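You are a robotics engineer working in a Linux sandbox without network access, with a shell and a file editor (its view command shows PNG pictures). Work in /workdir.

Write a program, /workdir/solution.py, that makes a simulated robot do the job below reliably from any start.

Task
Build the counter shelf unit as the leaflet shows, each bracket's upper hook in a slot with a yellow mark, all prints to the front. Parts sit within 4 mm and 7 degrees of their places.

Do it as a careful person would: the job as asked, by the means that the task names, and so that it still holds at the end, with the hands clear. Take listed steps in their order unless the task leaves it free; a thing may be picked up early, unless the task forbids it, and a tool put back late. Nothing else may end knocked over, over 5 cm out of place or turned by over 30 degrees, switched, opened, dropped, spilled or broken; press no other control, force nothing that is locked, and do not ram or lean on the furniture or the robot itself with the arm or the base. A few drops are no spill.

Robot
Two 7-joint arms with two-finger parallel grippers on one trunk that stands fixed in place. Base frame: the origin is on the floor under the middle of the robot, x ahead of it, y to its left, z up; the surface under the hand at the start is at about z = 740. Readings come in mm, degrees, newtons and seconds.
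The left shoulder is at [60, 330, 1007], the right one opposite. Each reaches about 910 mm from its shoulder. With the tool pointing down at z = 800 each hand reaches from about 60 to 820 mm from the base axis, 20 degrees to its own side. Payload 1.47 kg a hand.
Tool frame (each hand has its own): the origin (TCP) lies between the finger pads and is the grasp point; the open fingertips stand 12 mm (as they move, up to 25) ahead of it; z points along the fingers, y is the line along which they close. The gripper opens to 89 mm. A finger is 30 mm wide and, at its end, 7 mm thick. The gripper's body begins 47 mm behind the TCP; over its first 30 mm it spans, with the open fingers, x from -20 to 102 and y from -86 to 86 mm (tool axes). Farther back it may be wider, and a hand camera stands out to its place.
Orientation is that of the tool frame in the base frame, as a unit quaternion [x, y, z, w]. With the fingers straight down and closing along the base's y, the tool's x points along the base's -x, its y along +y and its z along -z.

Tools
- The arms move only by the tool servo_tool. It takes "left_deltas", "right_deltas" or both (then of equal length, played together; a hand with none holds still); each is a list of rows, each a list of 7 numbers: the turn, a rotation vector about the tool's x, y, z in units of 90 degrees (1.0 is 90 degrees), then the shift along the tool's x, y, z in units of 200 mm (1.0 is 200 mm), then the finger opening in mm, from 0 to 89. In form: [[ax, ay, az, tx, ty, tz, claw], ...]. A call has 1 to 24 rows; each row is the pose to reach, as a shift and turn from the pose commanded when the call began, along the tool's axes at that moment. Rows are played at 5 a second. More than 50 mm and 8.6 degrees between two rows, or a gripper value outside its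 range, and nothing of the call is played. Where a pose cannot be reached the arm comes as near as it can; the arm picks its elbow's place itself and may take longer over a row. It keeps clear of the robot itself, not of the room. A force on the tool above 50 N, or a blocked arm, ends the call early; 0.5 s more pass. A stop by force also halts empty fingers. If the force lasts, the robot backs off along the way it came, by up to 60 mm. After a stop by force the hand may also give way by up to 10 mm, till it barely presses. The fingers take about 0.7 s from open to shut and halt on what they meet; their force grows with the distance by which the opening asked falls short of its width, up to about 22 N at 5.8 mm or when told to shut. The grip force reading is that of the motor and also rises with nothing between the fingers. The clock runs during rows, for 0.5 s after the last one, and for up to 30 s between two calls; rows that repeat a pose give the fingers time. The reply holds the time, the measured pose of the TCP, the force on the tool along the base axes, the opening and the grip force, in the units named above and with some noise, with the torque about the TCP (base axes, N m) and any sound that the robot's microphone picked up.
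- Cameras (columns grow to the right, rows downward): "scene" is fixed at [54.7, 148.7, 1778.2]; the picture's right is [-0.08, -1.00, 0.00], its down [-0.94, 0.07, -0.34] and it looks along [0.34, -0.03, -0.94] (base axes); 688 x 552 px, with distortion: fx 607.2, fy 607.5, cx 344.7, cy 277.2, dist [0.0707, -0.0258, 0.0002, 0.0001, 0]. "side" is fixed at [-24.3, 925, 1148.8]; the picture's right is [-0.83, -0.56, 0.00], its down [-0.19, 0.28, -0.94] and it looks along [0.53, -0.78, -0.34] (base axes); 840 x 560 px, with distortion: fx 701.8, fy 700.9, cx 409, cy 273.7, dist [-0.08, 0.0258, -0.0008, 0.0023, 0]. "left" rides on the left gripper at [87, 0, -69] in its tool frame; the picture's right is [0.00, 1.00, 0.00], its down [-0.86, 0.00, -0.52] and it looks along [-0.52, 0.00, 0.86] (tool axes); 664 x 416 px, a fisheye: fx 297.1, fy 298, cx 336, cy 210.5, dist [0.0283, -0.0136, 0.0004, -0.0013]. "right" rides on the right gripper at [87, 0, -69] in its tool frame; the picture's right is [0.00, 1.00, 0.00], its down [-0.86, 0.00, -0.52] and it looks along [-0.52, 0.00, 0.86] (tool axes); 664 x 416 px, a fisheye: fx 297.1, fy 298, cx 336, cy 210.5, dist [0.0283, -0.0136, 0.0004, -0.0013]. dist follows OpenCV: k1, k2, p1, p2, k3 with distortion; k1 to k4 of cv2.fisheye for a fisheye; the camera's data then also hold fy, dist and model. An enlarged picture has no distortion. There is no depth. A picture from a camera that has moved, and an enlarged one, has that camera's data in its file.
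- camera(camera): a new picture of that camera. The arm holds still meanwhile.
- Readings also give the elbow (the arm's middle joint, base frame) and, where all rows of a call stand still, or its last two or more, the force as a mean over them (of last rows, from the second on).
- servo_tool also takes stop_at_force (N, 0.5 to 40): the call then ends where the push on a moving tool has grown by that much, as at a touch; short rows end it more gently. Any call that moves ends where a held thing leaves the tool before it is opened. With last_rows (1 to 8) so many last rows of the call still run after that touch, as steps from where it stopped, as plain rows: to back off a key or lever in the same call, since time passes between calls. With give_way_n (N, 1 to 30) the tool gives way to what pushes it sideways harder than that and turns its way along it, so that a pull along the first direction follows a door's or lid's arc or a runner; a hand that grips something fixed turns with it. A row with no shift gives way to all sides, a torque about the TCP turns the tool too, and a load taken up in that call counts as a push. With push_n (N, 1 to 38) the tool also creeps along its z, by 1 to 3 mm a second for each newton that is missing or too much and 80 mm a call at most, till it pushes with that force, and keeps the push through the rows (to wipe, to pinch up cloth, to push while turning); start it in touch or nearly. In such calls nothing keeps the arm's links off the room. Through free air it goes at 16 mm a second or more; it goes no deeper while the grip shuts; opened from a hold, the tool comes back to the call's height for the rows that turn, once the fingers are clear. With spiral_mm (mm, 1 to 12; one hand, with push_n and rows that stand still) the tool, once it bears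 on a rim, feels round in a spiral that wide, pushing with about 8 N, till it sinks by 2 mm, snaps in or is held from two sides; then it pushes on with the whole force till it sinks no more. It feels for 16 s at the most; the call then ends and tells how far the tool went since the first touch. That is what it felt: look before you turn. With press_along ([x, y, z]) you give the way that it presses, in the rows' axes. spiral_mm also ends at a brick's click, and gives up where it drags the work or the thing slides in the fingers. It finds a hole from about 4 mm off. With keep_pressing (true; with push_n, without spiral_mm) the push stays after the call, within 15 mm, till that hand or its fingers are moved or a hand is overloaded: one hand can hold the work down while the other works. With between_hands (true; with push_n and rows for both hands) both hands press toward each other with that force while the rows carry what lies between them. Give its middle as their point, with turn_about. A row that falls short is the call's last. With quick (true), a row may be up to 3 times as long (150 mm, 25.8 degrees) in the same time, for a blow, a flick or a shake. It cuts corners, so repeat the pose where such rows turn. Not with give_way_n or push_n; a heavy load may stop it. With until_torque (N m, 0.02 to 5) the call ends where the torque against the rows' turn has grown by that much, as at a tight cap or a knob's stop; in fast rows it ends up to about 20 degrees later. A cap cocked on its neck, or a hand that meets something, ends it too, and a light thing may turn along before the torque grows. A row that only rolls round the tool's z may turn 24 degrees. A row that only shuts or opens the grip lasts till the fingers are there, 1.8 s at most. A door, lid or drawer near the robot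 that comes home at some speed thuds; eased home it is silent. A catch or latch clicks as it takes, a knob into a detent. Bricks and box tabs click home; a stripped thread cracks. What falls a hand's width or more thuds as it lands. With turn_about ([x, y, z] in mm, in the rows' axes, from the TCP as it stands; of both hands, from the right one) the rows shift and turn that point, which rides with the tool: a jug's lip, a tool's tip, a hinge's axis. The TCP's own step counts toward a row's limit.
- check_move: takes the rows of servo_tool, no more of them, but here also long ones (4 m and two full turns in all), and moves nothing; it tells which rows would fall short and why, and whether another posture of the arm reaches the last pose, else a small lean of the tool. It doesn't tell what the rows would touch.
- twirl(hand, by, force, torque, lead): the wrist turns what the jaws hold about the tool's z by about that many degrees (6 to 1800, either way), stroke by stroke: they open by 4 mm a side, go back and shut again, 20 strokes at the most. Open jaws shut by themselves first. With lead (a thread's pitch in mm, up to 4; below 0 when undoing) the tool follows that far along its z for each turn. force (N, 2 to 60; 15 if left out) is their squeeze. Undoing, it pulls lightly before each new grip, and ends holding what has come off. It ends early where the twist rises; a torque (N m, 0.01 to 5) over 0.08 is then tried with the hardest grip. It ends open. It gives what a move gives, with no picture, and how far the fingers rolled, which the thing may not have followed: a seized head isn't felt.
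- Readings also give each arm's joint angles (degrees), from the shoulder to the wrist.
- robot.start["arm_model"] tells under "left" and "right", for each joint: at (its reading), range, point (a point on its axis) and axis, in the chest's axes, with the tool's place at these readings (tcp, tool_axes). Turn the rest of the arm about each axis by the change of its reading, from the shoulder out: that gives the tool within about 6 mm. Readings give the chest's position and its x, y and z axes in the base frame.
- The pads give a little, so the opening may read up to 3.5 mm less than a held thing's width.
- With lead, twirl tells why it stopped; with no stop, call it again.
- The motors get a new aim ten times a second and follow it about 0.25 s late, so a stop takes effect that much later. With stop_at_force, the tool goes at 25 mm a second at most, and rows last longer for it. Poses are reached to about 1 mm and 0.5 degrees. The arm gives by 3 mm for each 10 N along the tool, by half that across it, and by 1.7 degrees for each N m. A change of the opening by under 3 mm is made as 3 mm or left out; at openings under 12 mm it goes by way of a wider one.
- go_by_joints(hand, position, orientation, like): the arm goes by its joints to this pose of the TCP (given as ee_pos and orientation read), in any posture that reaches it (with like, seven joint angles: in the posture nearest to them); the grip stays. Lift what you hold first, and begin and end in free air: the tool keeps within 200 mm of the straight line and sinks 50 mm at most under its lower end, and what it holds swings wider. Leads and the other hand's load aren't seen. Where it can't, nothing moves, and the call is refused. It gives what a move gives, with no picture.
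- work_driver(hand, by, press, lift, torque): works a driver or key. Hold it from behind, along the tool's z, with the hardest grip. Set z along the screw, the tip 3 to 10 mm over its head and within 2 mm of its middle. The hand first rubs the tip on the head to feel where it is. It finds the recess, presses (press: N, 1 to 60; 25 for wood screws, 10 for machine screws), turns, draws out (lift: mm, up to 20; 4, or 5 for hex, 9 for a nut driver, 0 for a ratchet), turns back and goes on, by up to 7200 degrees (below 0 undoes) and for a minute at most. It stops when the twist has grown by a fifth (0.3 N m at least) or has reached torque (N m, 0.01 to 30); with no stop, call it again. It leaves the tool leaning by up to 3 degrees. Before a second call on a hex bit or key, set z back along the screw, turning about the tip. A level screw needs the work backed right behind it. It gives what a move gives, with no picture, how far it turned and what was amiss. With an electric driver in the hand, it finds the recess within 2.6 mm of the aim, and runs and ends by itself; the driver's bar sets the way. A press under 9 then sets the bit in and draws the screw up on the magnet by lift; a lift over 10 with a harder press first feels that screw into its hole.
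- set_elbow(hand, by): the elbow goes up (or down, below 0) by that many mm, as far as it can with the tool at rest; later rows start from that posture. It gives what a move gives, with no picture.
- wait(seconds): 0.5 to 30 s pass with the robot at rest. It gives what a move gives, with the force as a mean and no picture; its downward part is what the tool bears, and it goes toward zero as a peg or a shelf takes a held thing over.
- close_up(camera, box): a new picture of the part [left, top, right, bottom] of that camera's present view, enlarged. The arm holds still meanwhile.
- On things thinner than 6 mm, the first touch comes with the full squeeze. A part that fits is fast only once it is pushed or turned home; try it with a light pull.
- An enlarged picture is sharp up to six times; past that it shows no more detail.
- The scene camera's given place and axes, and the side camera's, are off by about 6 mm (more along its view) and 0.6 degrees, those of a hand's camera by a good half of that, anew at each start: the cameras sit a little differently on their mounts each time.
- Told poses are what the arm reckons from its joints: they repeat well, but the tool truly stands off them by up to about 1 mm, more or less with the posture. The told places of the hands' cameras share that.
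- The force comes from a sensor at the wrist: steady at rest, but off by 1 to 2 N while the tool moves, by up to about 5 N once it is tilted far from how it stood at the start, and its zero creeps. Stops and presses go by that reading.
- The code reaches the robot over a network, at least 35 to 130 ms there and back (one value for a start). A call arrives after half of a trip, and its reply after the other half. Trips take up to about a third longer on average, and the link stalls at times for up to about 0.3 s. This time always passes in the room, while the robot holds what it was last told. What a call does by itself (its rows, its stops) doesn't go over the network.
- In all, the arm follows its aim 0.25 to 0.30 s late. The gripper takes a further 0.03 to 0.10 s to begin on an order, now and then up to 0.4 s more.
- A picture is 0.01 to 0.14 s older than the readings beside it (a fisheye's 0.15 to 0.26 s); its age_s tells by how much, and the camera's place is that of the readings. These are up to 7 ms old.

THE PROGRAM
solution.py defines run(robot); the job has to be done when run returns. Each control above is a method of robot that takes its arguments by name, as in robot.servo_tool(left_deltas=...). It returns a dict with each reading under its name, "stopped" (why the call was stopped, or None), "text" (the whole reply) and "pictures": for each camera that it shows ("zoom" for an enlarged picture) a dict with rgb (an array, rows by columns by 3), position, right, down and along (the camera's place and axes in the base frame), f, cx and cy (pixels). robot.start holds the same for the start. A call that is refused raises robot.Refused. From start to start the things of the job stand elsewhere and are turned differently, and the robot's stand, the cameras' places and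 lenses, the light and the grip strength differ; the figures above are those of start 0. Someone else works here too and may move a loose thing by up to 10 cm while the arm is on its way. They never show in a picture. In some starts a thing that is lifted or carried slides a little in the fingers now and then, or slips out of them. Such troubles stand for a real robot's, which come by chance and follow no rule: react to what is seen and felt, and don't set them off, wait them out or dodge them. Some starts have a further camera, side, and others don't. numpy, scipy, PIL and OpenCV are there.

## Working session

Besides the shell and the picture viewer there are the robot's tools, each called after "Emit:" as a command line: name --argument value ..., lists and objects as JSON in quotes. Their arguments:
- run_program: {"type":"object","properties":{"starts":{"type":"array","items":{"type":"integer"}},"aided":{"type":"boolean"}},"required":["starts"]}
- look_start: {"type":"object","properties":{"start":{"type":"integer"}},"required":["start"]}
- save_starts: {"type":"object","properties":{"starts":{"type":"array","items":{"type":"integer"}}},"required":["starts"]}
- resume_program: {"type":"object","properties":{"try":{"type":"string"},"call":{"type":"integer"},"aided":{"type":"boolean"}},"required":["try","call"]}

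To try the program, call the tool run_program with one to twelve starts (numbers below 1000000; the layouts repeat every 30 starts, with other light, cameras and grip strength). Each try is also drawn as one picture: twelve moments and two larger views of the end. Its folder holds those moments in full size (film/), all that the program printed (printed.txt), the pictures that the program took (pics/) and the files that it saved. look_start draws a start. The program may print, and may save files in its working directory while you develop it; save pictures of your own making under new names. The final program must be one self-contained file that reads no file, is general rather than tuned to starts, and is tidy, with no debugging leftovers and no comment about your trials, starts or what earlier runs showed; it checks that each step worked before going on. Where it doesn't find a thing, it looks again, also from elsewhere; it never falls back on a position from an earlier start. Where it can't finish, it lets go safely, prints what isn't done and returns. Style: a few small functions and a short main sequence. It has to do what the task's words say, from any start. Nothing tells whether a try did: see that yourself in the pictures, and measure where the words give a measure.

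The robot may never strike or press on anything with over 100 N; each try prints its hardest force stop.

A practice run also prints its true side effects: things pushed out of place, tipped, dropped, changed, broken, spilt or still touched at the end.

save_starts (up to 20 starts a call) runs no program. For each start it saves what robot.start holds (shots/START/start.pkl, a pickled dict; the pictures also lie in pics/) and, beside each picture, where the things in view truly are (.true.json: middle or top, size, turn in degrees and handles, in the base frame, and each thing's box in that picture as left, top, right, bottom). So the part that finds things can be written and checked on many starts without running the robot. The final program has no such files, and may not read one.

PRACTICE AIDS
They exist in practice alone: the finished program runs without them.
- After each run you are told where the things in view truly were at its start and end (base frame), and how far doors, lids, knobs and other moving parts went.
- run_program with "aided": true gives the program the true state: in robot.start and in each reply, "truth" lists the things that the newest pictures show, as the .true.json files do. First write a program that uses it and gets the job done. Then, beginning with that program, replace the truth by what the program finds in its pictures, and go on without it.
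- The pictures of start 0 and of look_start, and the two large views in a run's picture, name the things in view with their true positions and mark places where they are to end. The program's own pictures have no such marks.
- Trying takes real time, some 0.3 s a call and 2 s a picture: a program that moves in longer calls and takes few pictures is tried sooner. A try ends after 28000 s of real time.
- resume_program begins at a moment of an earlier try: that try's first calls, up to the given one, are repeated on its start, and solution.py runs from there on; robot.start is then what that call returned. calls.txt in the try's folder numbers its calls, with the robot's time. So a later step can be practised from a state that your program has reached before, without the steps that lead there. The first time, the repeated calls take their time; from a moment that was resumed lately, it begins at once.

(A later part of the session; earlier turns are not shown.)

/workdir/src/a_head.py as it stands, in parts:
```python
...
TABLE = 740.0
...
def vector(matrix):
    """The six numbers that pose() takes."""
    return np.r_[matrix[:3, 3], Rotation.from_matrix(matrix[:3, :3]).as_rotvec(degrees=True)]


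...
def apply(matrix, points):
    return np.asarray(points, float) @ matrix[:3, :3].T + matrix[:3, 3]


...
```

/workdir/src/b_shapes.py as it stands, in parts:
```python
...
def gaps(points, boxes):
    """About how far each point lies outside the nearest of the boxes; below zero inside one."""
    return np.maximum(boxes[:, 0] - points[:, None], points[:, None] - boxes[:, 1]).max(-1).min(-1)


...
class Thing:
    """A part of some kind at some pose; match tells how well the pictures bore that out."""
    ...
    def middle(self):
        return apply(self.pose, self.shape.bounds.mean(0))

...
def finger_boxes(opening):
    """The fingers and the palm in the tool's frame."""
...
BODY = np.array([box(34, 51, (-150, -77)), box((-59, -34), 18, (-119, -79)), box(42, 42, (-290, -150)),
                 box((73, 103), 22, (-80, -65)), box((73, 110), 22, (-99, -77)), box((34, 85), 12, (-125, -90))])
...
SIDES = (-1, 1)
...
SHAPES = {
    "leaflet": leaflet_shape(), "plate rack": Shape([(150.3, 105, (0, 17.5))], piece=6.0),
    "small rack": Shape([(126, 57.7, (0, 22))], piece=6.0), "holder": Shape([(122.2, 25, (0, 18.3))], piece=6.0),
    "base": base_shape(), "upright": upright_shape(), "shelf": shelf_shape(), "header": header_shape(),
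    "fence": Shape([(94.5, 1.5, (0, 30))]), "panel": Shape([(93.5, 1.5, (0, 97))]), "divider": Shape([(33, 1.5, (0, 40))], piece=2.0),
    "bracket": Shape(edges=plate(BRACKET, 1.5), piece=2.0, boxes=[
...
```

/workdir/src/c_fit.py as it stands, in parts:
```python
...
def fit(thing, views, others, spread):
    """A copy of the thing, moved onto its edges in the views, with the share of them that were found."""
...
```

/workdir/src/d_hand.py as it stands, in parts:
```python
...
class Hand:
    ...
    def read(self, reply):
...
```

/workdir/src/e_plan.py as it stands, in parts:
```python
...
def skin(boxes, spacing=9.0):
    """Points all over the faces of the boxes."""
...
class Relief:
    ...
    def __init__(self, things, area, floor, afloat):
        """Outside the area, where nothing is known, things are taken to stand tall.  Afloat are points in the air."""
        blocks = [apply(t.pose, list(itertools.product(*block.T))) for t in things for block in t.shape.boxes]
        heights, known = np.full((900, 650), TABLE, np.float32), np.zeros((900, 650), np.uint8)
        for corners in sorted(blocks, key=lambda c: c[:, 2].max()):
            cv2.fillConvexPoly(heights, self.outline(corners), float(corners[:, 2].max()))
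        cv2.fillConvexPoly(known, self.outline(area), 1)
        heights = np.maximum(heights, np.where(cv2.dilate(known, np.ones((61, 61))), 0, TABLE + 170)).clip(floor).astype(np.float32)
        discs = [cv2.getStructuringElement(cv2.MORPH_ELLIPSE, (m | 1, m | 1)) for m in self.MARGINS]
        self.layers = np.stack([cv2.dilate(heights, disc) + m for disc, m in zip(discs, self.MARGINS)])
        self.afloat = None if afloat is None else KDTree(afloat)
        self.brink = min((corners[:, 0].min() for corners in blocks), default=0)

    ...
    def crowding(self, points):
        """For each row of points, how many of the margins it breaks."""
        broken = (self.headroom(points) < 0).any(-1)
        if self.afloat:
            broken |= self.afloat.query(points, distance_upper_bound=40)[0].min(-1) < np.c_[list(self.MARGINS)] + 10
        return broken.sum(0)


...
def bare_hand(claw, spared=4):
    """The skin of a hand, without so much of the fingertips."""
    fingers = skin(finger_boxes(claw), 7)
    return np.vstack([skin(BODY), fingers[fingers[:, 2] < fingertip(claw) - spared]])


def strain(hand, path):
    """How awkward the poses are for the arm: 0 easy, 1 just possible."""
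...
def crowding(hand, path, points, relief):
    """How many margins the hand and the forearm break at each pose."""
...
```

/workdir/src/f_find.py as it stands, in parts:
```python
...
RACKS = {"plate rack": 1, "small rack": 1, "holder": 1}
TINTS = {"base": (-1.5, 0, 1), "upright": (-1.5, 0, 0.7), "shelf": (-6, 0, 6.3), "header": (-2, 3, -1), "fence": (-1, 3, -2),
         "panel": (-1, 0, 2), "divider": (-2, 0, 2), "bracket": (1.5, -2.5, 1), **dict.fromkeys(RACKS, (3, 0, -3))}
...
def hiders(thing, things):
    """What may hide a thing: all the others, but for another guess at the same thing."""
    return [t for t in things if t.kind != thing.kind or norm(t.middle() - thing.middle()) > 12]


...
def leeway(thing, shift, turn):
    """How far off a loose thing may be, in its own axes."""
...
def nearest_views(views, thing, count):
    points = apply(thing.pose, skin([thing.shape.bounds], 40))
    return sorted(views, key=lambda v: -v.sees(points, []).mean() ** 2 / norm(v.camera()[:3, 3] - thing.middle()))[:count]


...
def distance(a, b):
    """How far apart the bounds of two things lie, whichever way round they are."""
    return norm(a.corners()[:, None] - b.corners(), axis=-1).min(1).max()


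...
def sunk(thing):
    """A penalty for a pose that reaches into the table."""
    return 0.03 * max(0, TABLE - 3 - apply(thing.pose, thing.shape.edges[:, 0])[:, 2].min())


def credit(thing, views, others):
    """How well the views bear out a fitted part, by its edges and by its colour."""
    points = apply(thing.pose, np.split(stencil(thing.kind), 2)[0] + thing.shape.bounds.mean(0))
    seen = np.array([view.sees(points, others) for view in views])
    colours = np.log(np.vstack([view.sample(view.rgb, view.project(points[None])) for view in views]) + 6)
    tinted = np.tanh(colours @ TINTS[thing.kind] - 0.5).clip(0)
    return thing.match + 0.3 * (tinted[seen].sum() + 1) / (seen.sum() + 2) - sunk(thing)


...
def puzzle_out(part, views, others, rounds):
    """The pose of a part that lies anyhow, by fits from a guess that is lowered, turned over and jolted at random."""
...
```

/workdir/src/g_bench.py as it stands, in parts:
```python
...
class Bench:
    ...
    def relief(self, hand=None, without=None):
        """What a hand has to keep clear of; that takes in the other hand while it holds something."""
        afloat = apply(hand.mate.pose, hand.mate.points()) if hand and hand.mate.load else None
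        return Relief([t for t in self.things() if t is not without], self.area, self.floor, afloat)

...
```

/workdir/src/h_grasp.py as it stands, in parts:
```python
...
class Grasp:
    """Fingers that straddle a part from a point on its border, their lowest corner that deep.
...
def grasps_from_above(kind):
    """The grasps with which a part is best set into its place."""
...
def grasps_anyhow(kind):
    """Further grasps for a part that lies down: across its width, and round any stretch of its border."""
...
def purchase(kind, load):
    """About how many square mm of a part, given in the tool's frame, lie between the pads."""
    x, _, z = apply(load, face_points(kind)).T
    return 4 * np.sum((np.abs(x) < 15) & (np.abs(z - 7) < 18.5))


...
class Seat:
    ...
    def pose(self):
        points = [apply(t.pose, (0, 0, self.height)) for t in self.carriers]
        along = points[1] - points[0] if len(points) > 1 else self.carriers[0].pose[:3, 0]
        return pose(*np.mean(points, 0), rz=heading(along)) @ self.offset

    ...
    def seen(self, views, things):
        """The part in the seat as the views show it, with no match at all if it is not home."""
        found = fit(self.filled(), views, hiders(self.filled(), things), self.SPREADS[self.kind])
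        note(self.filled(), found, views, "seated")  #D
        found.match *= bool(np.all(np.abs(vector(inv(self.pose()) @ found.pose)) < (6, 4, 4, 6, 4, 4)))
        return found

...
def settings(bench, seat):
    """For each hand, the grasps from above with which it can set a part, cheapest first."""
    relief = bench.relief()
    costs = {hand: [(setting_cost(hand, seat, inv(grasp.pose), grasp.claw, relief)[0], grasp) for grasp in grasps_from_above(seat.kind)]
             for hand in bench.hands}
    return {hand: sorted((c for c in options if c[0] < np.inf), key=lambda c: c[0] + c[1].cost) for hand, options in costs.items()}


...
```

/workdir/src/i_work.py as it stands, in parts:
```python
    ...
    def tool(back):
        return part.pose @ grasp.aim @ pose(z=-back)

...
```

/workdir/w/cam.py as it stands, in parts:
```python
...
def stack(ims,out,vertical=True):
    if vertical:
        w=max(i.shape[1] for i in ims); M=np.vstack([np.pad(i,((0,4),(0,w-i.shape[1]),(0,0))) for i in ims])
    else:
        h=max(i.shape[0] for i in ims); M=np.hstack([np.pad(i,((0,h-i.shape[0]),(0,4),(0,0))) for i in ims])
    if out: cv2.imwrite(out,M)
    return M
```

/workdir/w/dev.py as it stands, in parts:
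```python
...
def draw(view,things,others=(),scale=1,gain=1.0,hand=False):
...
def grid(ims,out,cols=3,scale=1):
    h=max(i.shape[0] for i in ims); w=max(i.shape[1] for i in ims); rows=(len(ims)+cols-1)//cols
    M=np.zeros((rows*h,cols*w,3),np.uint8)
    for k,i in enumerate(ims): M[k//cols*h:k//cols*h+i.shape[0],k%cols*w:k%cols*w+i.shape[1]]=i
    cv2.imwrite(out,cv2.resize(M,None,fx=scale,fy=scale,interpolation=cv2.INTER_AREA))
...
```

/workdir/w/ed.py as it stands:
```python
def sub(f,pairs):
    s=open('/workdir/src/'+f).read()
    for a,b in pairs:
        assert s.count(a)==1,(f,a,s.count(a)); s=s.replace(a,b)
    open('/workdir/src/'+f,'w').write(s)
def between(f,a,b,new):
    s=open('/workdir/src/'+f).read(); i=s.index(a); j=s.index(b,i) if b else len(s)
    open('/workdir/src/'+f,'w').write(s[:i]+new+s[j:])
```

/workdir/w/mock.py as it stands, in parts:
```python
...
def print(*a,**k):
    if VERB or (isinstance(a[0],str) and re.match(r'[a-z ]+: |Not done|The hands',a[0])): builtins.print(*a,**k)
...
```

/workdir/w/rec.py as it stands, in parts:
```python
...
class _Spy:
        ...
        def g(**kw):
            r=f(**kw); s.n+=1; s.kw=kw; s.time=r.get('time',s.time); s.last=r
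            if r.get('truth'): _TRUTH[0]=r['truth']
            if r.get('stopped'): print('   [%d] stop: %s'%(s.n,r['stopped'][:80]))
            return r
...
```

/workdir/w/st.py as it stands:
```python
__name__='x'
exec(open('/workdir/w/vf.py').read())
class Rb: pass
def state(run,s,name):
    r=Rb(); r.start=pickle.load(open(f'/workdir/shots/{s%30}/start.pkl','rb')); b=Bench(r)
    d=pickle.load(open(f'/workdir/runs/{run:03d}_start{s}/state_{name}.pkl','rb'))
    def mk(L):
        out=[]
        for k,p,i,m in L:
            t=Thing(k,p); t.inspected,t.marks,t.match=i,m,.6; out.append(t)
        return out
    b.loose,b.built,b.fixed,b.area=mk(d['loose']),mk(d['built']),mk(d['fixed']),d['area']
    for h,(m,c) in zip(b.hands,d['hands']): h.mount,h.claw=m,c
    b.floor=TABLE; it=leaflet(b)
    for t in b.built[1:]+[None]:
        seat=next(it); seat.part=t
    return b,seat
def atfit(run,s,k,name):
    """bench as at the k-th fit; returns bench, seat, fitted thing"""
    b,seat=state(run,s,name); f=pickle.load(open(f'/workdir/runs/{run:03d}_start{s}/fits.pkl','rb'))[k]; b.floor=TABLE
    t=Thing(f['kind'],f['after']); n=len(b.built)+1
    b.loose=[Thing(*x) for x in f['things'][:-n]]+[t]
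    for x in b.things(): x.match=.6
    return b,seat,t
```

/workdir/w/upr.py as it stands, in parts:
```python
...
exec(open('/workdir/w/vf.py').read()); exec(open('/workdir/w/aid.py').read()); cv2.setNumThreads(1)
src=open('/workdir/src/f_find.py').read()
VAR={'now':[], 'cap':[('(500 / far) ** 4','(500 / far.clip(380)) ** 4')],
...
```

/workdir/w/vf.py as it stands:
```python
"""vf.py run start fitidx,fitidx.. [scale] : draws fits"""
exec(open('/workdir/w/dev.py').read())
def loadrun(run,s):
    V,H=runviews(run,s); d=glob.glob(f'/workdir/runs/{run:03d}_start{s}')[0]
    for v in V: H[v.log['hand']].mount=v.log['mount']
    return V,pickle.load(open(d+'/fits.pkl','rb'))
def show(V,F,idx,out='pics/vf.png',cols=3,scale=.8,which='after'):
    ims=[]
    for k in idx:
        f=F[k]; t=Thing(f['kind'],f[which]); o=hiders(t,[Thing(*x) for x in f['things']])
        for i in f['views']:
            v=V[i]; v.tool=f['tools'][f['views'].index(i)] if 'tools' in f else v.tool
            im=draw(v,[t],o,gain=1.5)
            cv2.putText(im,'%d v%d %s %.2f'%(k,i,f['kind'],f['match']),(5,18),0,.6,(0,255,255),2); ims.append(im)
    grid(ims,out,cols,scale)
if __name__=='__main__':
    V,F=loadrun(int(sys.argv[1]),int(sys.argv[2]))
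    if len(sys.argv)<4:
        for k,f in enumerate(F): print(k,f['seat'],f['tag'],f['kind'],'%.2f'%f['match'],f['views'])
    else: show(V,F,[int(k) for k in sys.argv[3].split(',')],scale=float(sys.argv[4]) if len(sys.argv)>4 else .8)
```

View /workdir/pics/a.png

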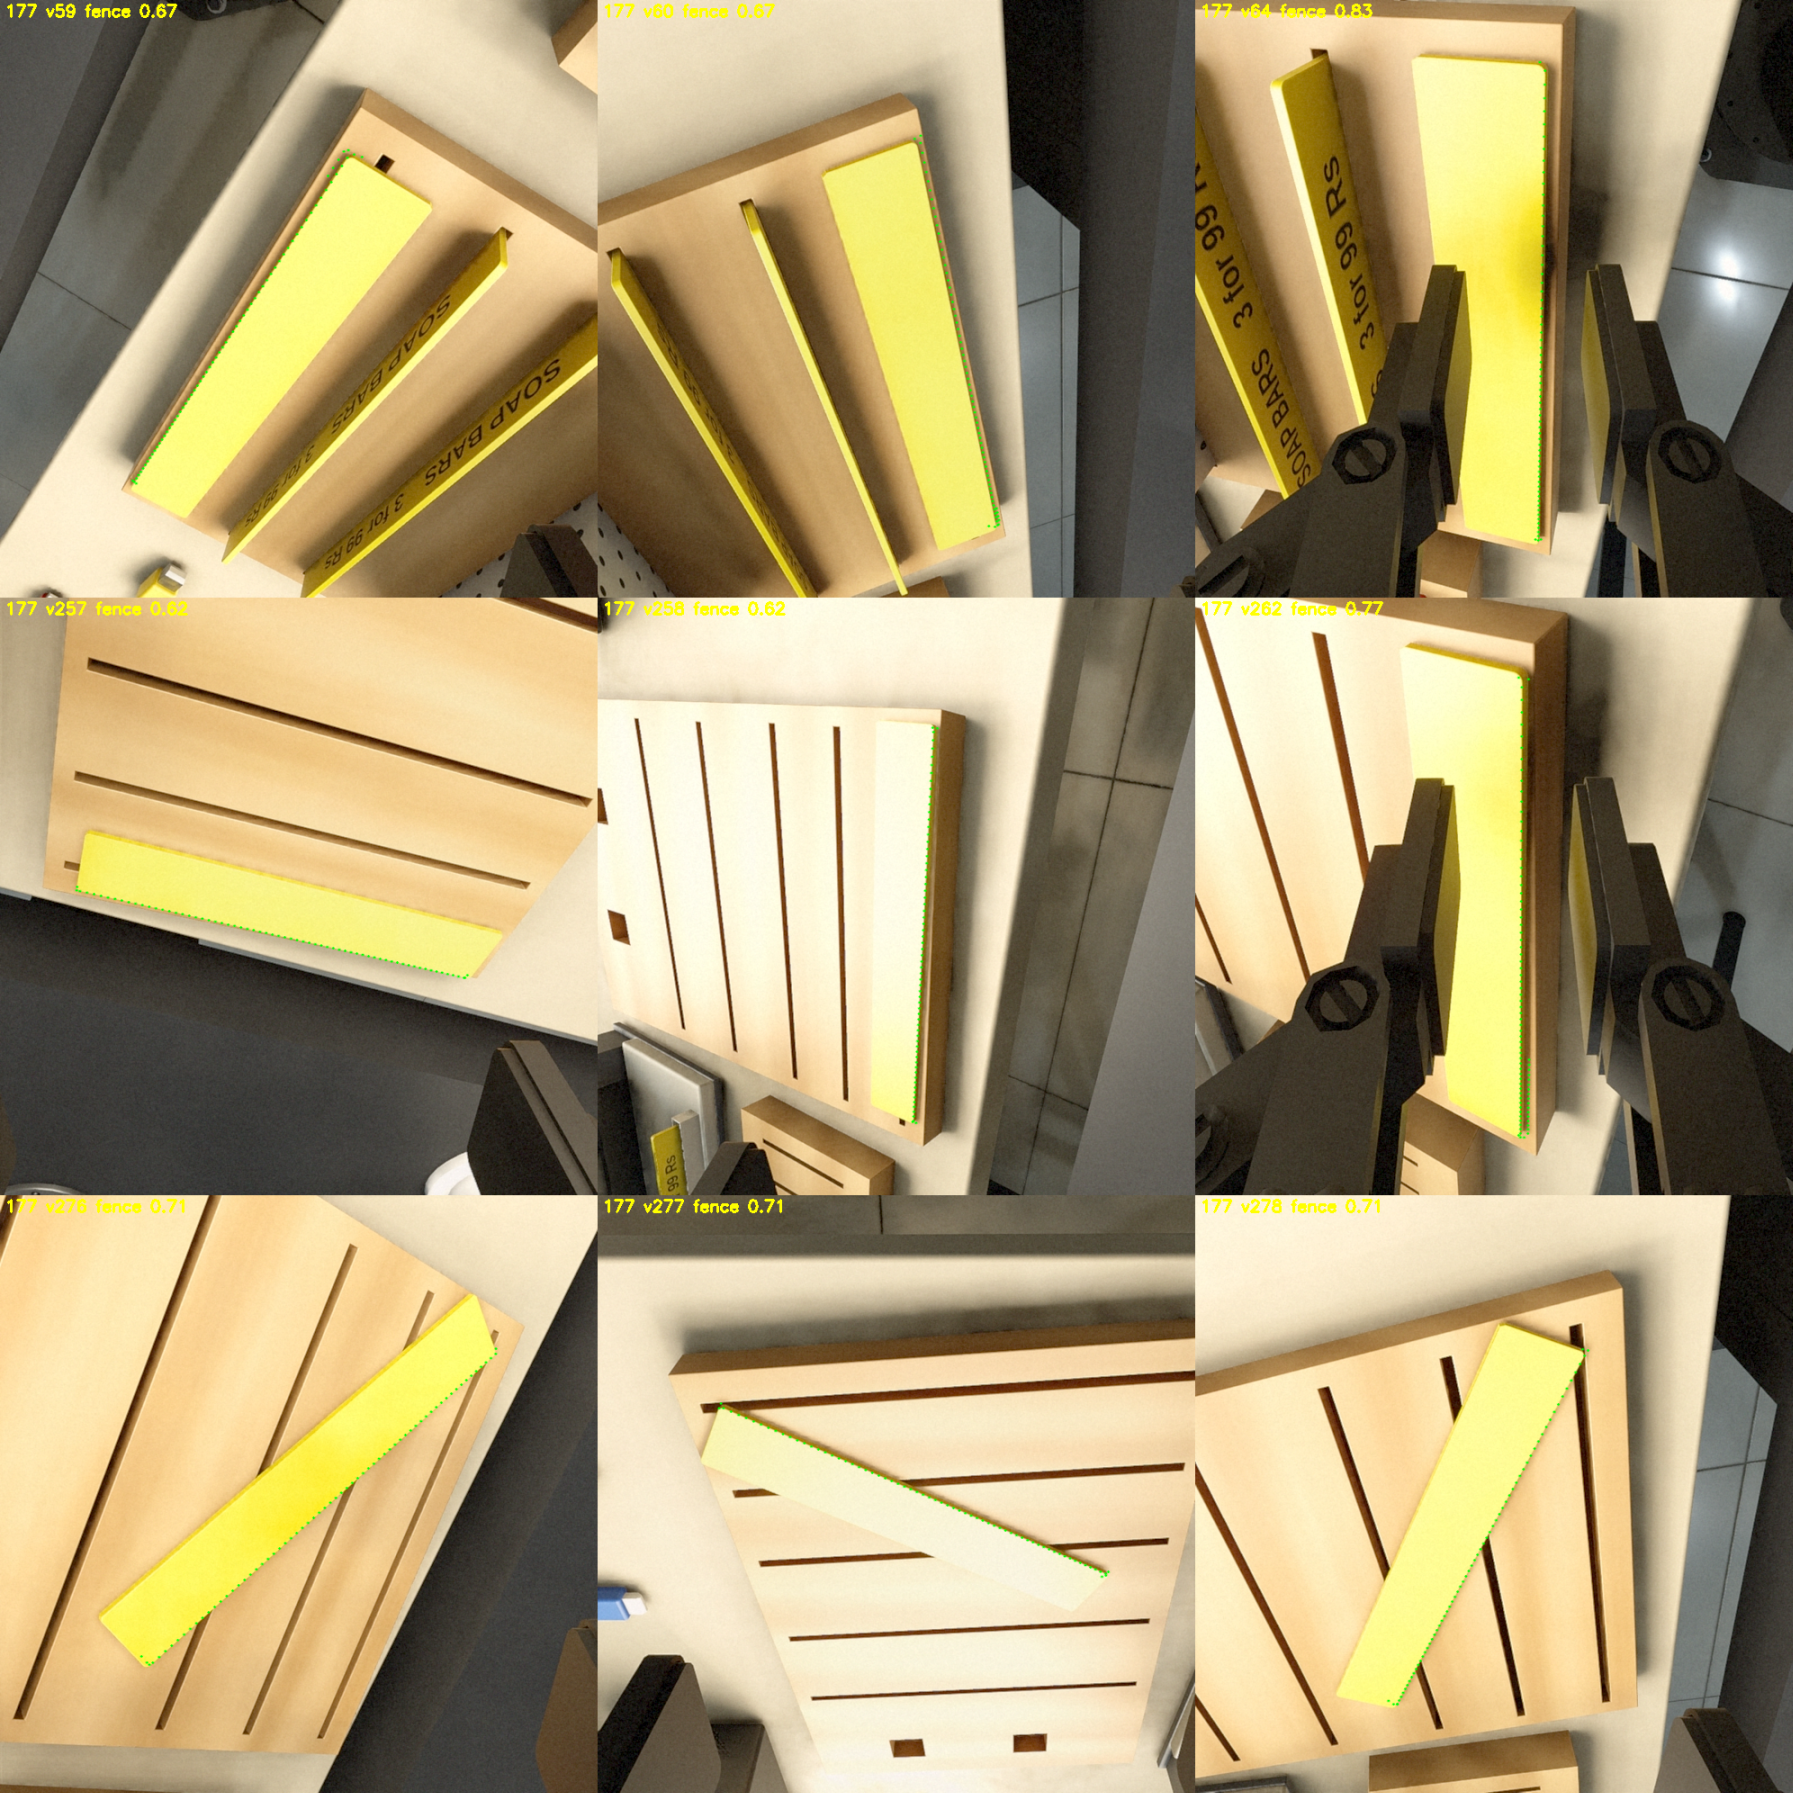

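```bash
cd /workdir && cat w/t5.py; cat > /tmp/e2.py <<'EOF'
exec(open('/workdir/w/ed.py').read())
sub('f_find.py', [
("""    return 0.03 * max(0, TABLE - 3 - apply(thing.pose, thing.shape.edges[:, 0])[:, 2].min())
""","""    return 0.03 * max(0, TABLE - 2 - np.percentile(apply(thing.pose, thing.shape.edges[:, 0])[:, 2], 15))
"""),
("""    \"\"\"How well the views bear out a fitted part, by its edges and by its colour.\"\"\"""",
 """    \"\"\"How well the views bear out a fitted part, by its edges and by how much of it shows in its colour.\"\"\""""),
("""    tinted = np.tanh(colours @ TINTS[thing.kind] - 0.5).clip(0)
    return thing.match + 0.3 * (tinted[seen].sum() + 1) / (seen.sum() + 2) - sunk(thing)
""","""    tinted = np.where(seen, np.tanh(colours @ TINTS[thing.kind] - 0.5).clip(0), 0.2 * seen.any(0))
    return thing.match + 0.35 * tinted.mean() - sunk(thing)
"""),
])
sub('e_plan.py', [
("""        \"\"\"Outside the area, where nothing is known, things are taken to stand tall.  Afloat are points in the air.\"\"\"""",
 """        \"\"\"Outside the area, where nothing is known, the margins stand tall.  Afloat are points in the air.\"\"\""""),
("""        heights = np.maximum(heights, np.where(cv2.dilate(known, np.ones((61, 61))), 0, TABLE + 170)).clip(floor).astype(np.float32)
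        discs = [cv2.getStructuringElement(cv2.MORPH_ELLIPSE, (m | 1, m | 1)) for m in self.MARGINS]
        self.layers = np.stack([cv2.dilate(heights, disc) + m for disc, m in zip(discs, self.MARGINS)])
""","""        feared = np.float32(np.maximum(heights, np.where(cv2.dilate(known, np.ones((61, 61))), floor, max(floor, TABLE + 170))))
        self.layers = np.stack([heights] + [cv2.dilate(feared, cv2.getStructuringElement(cv2.MORPH_ELLIPSE, (m | 1, m | 1))) + m
                                            for m in self.MARGINS[1:]])
"""),
])
EOF
python3 /tmp/e2.py; cat > /tmp/t2.py <<'EOF'
exec(open('/workdir/w/st.py').read())
import time
ims=[]
for run,s,vs in [(33,177,59),(33,177,257),(33,177,276),(33,175,259),(33,150,292),(33,150,126)]:
    V,F=loadrun(run,s); f=[f for f in F if vs in f['views']][-1]
    views=[V[i] for i in f['views']]; part=Thing(f['kind'],f['after']); others=hiders(part,[Thing(*x) for x in f['things']])
    for rep in range(2):
        t0=time.time(); p=puzzle_out(part,views,others,12); 
        old=fit(part,views,others,leeway(part,1,1))
        print(s,vs,'old %.2f %.2f'%(old.match,credit(old,views,others)),'new %.2f %.2f'%(p.match,credit(p,views,others)),p.middle().round(),p.pose[2,:3],'%.1fs'%(time.time()-t0))
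    ims.append(draw(views[0],[p],others,gain=1.5))
    del V
grid(ims,'pics/a.png',3,.7)
EOF
OMP_NUM_THREADS=1 python3 /tmp/t2.py
```

```text
__name__='x'; exec(open('/workdir/w/vf.py').read()); exec(open('/workdir/w/aid.py').read()); import time
ims=[]
for s,i0,kind,name in ((98,58,'panel','upper_panel'),(100,68,'panel','upper_panel'),(107,47,'upright','right_upright')):
    V,F=loadrun(27,s); d=pickle.load(open(f'runs/027_start{s}/state_{name}.pkl','rb'))
    first=V[:10],[Thing(*x) for x in pickle.load(open(f'pics/found{s}.pkl','rb'))]+[Thing(k,p) for k,p,_,_ in d['fixed']]; V=V[-10:]
    known=[Thing(k,p) for k,p,_,_ in d['loose']+d['built']+d['fixed'] if not(k==kind=='upright' and p[2,3]<745)]+[Thing(*x) for x in pickle.load(open(f'pics/found{s}.pkl','rb')) if x[0] in RACKS]
    known=[t for t in known if not (t.kind==kind=='panel' and t.pose[2,3]<750)]
    print(s,[(t['centre'],t.get('tilt')) for t in V[-1].log['truth'] if kind in t['name']])
    t0=time.time(); R=best_apart(find_strays(V,kind,1,known,first),1,known); print('%.0fs'%(time.time()-t0),[(t.middle().round(),t.merit,np.degrees(np.arccos(t.pose[2,2])).round()) for t in R])
    if R: ims+=[draw(v,R,known,gain=1.3) for v in nearest_views(V,R[0],3)]
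grid(ims,'pics/a.png',3,1)
177 59 old 0.67 0.67 new 0.61 0.94 [268. -60. 758.] [ 0. -1. -0.] 6.4s
177 59 old 0.67 0.67 new 0.61 0.94 [268. -60. 758.] [-0.  1. -0.] 5.9s
177 257 old 0.62 0.62 new 0.62 0.68 [269. -62. 754.] [-0.   -0.92 -0.39] 4.5s
177 257 old 0.64 0.64 new 0.54 0.72 [269. -62. 758.] [ 0.  1. -0.] 4.9s
177 276 old 0.71 0.71 new 0.60 0.81 [330. -69. 758.] [-0. -1.  0.] 4.1s
177 276 old 0.71 0.72 new 0.61 0.82 [329. -70. 758.] [0. 1. 0.] 6.1s
175 259 old 0.41 0.61 new 0.60 0.80 [674. 447. 771.] [-0.06  0.01  1.  ] 14.1s
175 259 old 0.41 0.61 new 0.60 0.80 [674. 447. 771.] [-0.06  0.01  1.  ] 14.0s
150 292 old 0.52 0.68 new 0.52 0.68 [640. 381. 747.] [ 0.   -0.99 -0.15] 13.2s
150 292 old 0.52 0.68 new 0.52 0.68 [640. 381. 747.] [ 0.   -0.99 -0.15] 13.1s
150 126 old 0.64 0.67 new 0.64 0.67 [458. 405. 757.] [ 0. -0.  1.] 11.3s
150 126 old 0.64 0.67 new 0.64 0.67 [458. 405. 757.] [ 0. -0.  1.] 12.2s
```

```bash
cd /workdir && cat > /tmp/t3.py <<'EOF'
exec(open('/workdir/w/st.py').read())
import time
for s,name in [(150,'upper_right_bracket'),(150,'header'),(175,'header'),(172,'upper_right_bracket'),(177,'bottom_fence'),(173,'upper_shelf')]:
    V,F=loadrun(33,s); b,seat=state(33,s,name)
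    full=[v for v in V if v.picture.get('model')=='fisheye' and v.tag==seat.name][:10]
    print(s,name,len(full))
    for d in (0,5,12,40):
        built=[Thing(t.kind,pose(d*.7,d*.7)@t.pose) for t in b.built]
        r=[fit(t,nearest_views(full,t,5),hiders(t,built),leeway(built[0],1,.3)).match for t in built[:3]]
        w=fit(built[0],nearest_views(full,built[0],5),built[1:],leeway(built[0],4,2))
        print('  ',d,np.round(r,2),'wide %.2f'%w.match,distance(w,b.built[0]).round(1))
    del V
EOF
OMP_NUM_THREADS=1 python3 /tmp/t3.py
```

```text
150 upper_right_bracket 10
   0 [0.43 0.53 0.54] wide 0.42 3.0
   5 [0.43 0.48 0.53] wide 0.42 1.6
   12 [0.29 0.35 0.33] wide 0.39 9.7
   40 [0.24 0.26 0.24] wide 0.25 43.9
150 header 10
   0 [0.43 0.55 0.54] wide 0.46 5.2
   5 [0.42 0.54 0.53] wide 0.35 10.7
   12 [0.29 0.32 0.31] wide 0.34 11.0
   40 [0.21 0.27 0.19] wide 0.25 43.1
175 header 10
   0 [0.45 0.53 0.51] wide 0.45 1.4
   5 [0.43 0.52 0.5 ] wide 0.44 2.3
   12 [0.28 0.29 0.35] wide 0.37 8.0
   40 [0.21 0.27 0.16] wide 0.20 43.6
172 upper_right_bracket 10
   0 [0.46 0.51 0.49] wide 0.46 1.1
   5 [0.44 0.5  0.49] wide 0.45 1.0
   12 [0.31 0.35 0.34] wide 0.42 1.0
   40 [0.21 0.25 0.19] wide 0.25 41.6
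177 bottom_fence 10
   0 [0.57 0.53 0.5 ] wide 0.57 1.9
   5 [0.57 0.47 0.42] wide 0.56 1.9
   12 [0.28 0.39 0.35] wide 0.55 1.9
   40 [0.16 0.22 0.24] wide 0.17 43.2
173 upper_shelf 10
   0 [0.5  0.51 0.45] wide 0.50 2.7
   5 [0.44 0.48 0.48] wide 0.47 3.9
   12 [0.4  0.37 0.28] wide 0.44 8.7
   40 [0.22 0.21 0.12] wide 0.23 45.4
```

```bash
cd /workdir && cat > /tmp/t4.py <<'EOF'
exec(open('/workdir/w/st.py').read())
b,seat=state(33,178,'lower_panel')
print([(t.kind,t.middle().round()) for t in b.loose if t.kind in RACKS or t.kind in('shelf','header','upright')], vector(b.fixed[0].pose))
base0=b.built[0].pose.copy(); rel=[inv(base0)@t.pose for t in b.built]
print(vector(base0))
h=b.hands[0]
for x,y,yaw in [(719,137,-84.6),(709,137,-84.6),(699,137,-84.6),(719,157,-84.6),(719,137,-90),(719,137,-100),(719,137,-75),(719,137,-65),(730,137,-65),(740,137,-55),(730,137,-110)]:
    P=pose(x,y,TABLE,rz=yaw)
    for t,r in zip(b.built,rel): t.pose=P@r
    o=settings(b,seat); best=o[h][:1]
    print(x,y,yaw,{k.name:len(v) for k,v in o.items()},[(round(c,1),round(g.cost,1),vector(g.pose).round(),g.depth,strain(h,[seat.tool(inv(g.pose),seat.way[0])]).round(2)) for c,g in best], 'sock',min(norm(apply(P,(s*105,0,0))[:2]-h.shoulder[:2]) for s in SIDES).round(),norm(P[:2,3]-h.shoulder[:2]).round())
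EOF
OMP_NUM_THREADS=1 python3 /tmp/t4.py
```

```text
[('plate rack', array([ 615., -146.,  749.])), ('small rack', array([518., 135., 752.])), ('holder', array([765., 398., 749.])), ('shelf', array([672., 397., 757.])), ('shelf', array([507., 407., 757.])), ('header', array([825., 382., 778.]))] [881.71 146.29 739.85   0.15   0.21 -91.69]
[718.72 136.3  740.84   0.36  -0.4  -84.64]
719 137 -84.6 {'left': 0, 'right': 0} [] sock 655.0 687.0
709 137 -84.6 {'left': 2, 'right': 0} [(np.float64(23.6), np.float64(3.6), array([ -40.,   -0.,   88.,   -0., -145.,   -0.]), 38, array([2.08]))] sock 645.0 677.0
699 137 -84.6 {'left': 14, 'right': 0} [(np.float64(2.7), np.float64(3.6), array([ -40.,   -0.,   88.,   -0., -145.,   -0.]), 38, array([1.98]))] sock 635.0 668.0
719 157 -84.6 {'left': 0, 'right': 0} [] sock 653.0 681.0
719 137 -90 {'left': 0, 'right': 0} [] sock 665.0 687.0
719 137 -100 {'left': 0, 'right': 0} [] sock 683.0 687.0
719 137 -75 {'left': 8, 'right': 0} [(np.float64(3.0), np.float64(3.6), array([ -40.,   -0.,   88.,   -0., -145.,   -0.]), 38, array([2.42]))] sock 639.0 687.0
719 137 -65 {'left': 20, 'right': 0} [(np.float64(3.7), 2.8, array([ 27.,   0.,  89., 174.,  -0.,  47.]), 38, array([0.9]))] sock 622.0 687.0
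730 137 -65 {'left': 12, 'right': 0} [(np.float64(3.9), np.float64(3.6), array([ -40.,   -0.,   88.,   -0., -145.,   -0.]), 38, array([2.75]))] sock 633.0 697.0
740 137 -55 {'left': 12, 'right': 0} [(np.float64(2.3), np.float64(3.6), array([ -40.,   -0.,   88.,   -0., -145.,   -0.]), 38, array([3.05]))] sock 629.0 707.0
730 137 -110 {'left': 0, 'right': 0} [] sock 698.0 697.0
```

View /workdir/runs/033_start178/film.png

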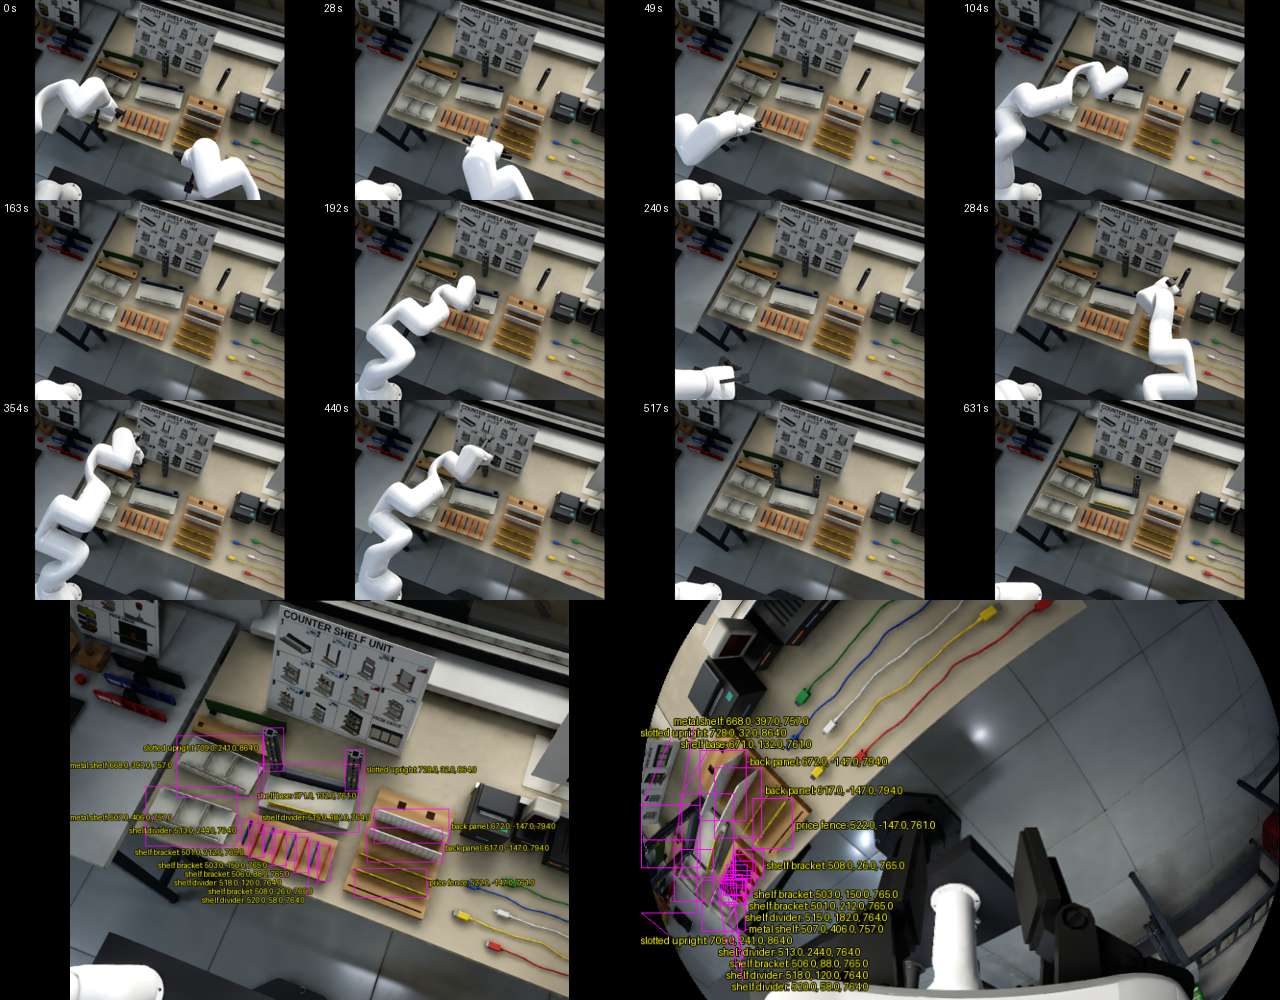

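```bash
cd /workdir && cat > /tmp/t5.py <<'EOF'
exec(open('/workdir/w/st.py').read())
b,seat=state(33,178,'lower_panel')
h=b.hands[0]; rel=b.relief()
for end in (20,45):
  print('end',end)
  for depth in (50,38,29,20):
    for lean in (25,30,35,40,45,50):
        row=[]
        for x in (-55,-40,-20,0,20,40,55):
            best=None
            for side in (0,180):
              for sg in (1,-1):
                g=Grasp(pose(x,0,97),depth,side,sg*lean,3,20 if depth>25 else 13)
                P=[seat.tool(inv(g.pose),s) for s in (seat.way[0],(0,0,end,0))]
                st=strain(h,P).max(); c=crowding(h,P,bare_hand(g.claw),rel).max()
                own=gaps(apply(inv(g.aim),skin(SHAPES['panel'].boxes,5)),finger_boxes(g.claw)).min()
                if c<=2 and own>3 and (best is None or st<best): best=st
            row.append('%5.2f'%best if best else '    -')
        print(depth,lean,*row)
EOF
OMP_NUM_THREADS=1 python3 /tmp/t5.py
```

```text
end 20
50 25     -     -     -     -     -     -     -
50 30     -  2.12     -     -     -  1.15     -
50 35     -     -     -     -     -     -     -
50 40     -     -     -     -     -     -     -
50 45     -     -     -     -     -     -     -
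50 50     -     -     -     -     -     -     -
38 25  2.03  2.11     -     -     -  1.34  1.39
38 30  2.10  2.19     -     -     -  1.22  1.26
38 35  2.17     -     -     -     -     -  1.13
38 40     -     -     -     -     -     -     -
38 45     -     -     -     -     -     -     -
38 50     -     -     -     -     -     -     -
29 25  2.08  2.17     -     -     -  1.40  1.44
29 30  2.16  2.24     -     -     -  1.27  1.31
29 35  2.22     -     -     -     -     -  1.18
29 40  2.27     -     -     -     -     -  1.06
29 45     -     -     -     -     -     -     -
29 50     -     -     -     -     -     -     -
20 25  2.14  2.22     -     -     -  1.45  1.50
20 30  2.21  2.29     -     -     -  1.32  1.36
20 35  2.27     -     -     -     -     -  1.23
20 40  2.32     -     -     -     -     -  1.11
20 45     -     -     -     -     -     -     -
20 50     -     -     -     -     -     -     -
end 45
50 25  1.96  2.04     -     -     -  1.27  1.32
50 30  2.04  2.12     -     -     -  1.15  1.19
50 35     -     -     -     -     -     -     -
50 40     -     -     -     -     -     -     -
50 45     -     -     -     -     -     -     -
50 50     -     -     -     -     -     -     -
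38 25  2.03  2.11     -     -  1.29  1.34  1.39
38 30  2.10  2.19     -     -     -  1.22  1.26
38 35  2.17     -     -     -     -     -  1.13
38 40  2.23     -     -     -     -     -  1.02
38 45     -     -     -     -     -     -     -
38 50     -     -     -     -     -     -     -
29 25  2.08  2.17  2.28     -  1.34  1.40  1.44
29 30  2.16  2.24     -     -     -  1.27  1.31
29 35  2.22     -     -     -     -     -  1.18
29 40  2.27     -     -     -     -     -  1.06
29 45     -     -     -     -     -     -     -
29 50     -     -     -     -     -     -     -
20 25  2.14  2.22  2.33     -  1.40  1.45  1.50
20 30  2.21  2.29     -     -     -  1.32  1.36
20 35  2.27  2.36     -     -     -  1.20  1.23
20 40  2.32     -     -     -     -     -  1.11
20 45     -     -     -     -     -     -     -
20 50     -     -     -     -     -     -     -
```

```bash
cd /workdir && cat > /tmp/t6.py <<'EOF'
exec(open('/workdir/w/dev.py').read())
for kind in ('upright','shelf','fence','divider','bracket','panel','header'):
    body=skin(SHAPES[kind].boxes,5)
    for name,G in (('above',grasps_from_above(kind)),('any',grasps_anyhow(kind))):
        if not G: continue
        gf=np.array([gaps(apply(inv(g.aim),body),finger_boxes(g.claw)).min() for g in G]); gb=np.array([gaps(apply(inv(g.aim),body),BODY).min() for g in G])
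        pu=np.array([purchase(kind,inv(g.pose)) for g in G])
        print(kind,name,len(G),'finger<3',(gf<3).sum(),gf.min().round(1),'body<3',(gb<3).sum(),gb.min().round(1),'purch<200',(pu<=200).sum(),pu.min())
EOF
OMP_NUM_THREADS=1 python3 /tmp/t6.py
```

```text
upright above 40 finger<3 0 3.8 body<3 0 48.4 purch<200 0 1392
upright any 216 finger<3 0 6.8 body<3 0 6.7 purch<200 0 1440
shelf above 54 finger<3 8 1.2 body<3 0 47.3 purch<200 0 6616
fence above 90 finger<3 0 6.5 body<3 0 35.4 purch<200 0 332
fence any 1368 finger<3 0 3.2 body<3 24 -10.9 purch<200 0 232
divider above 102 finger<3 0 6.5 body<3 0 55.7 purch<200 0 452
divider any 880 finger<3 0 3.0 body<3 0 36.1 purch<200 0 236
bracket above 102 finger<3 0 6.5 body<3 0 43.6 purch<200 0 808
bracket any 734 finger<3 0 3.0 body<3 0 14.2 purch<200 0 204
panel above 840 finger<3 0 5.4 body<3 14 -7.5 purch<200 0 264
panel any 1464 finger<3 0 3.0 body<3 24 -10.7 purch<200 0 236
header above 238 finger<3 0 5.2 body<3 22 -9.8 purch<200 0 984
header any 1236 finger<3 0 3.0 body<3 34 -11.0 purch<200 0 248
```

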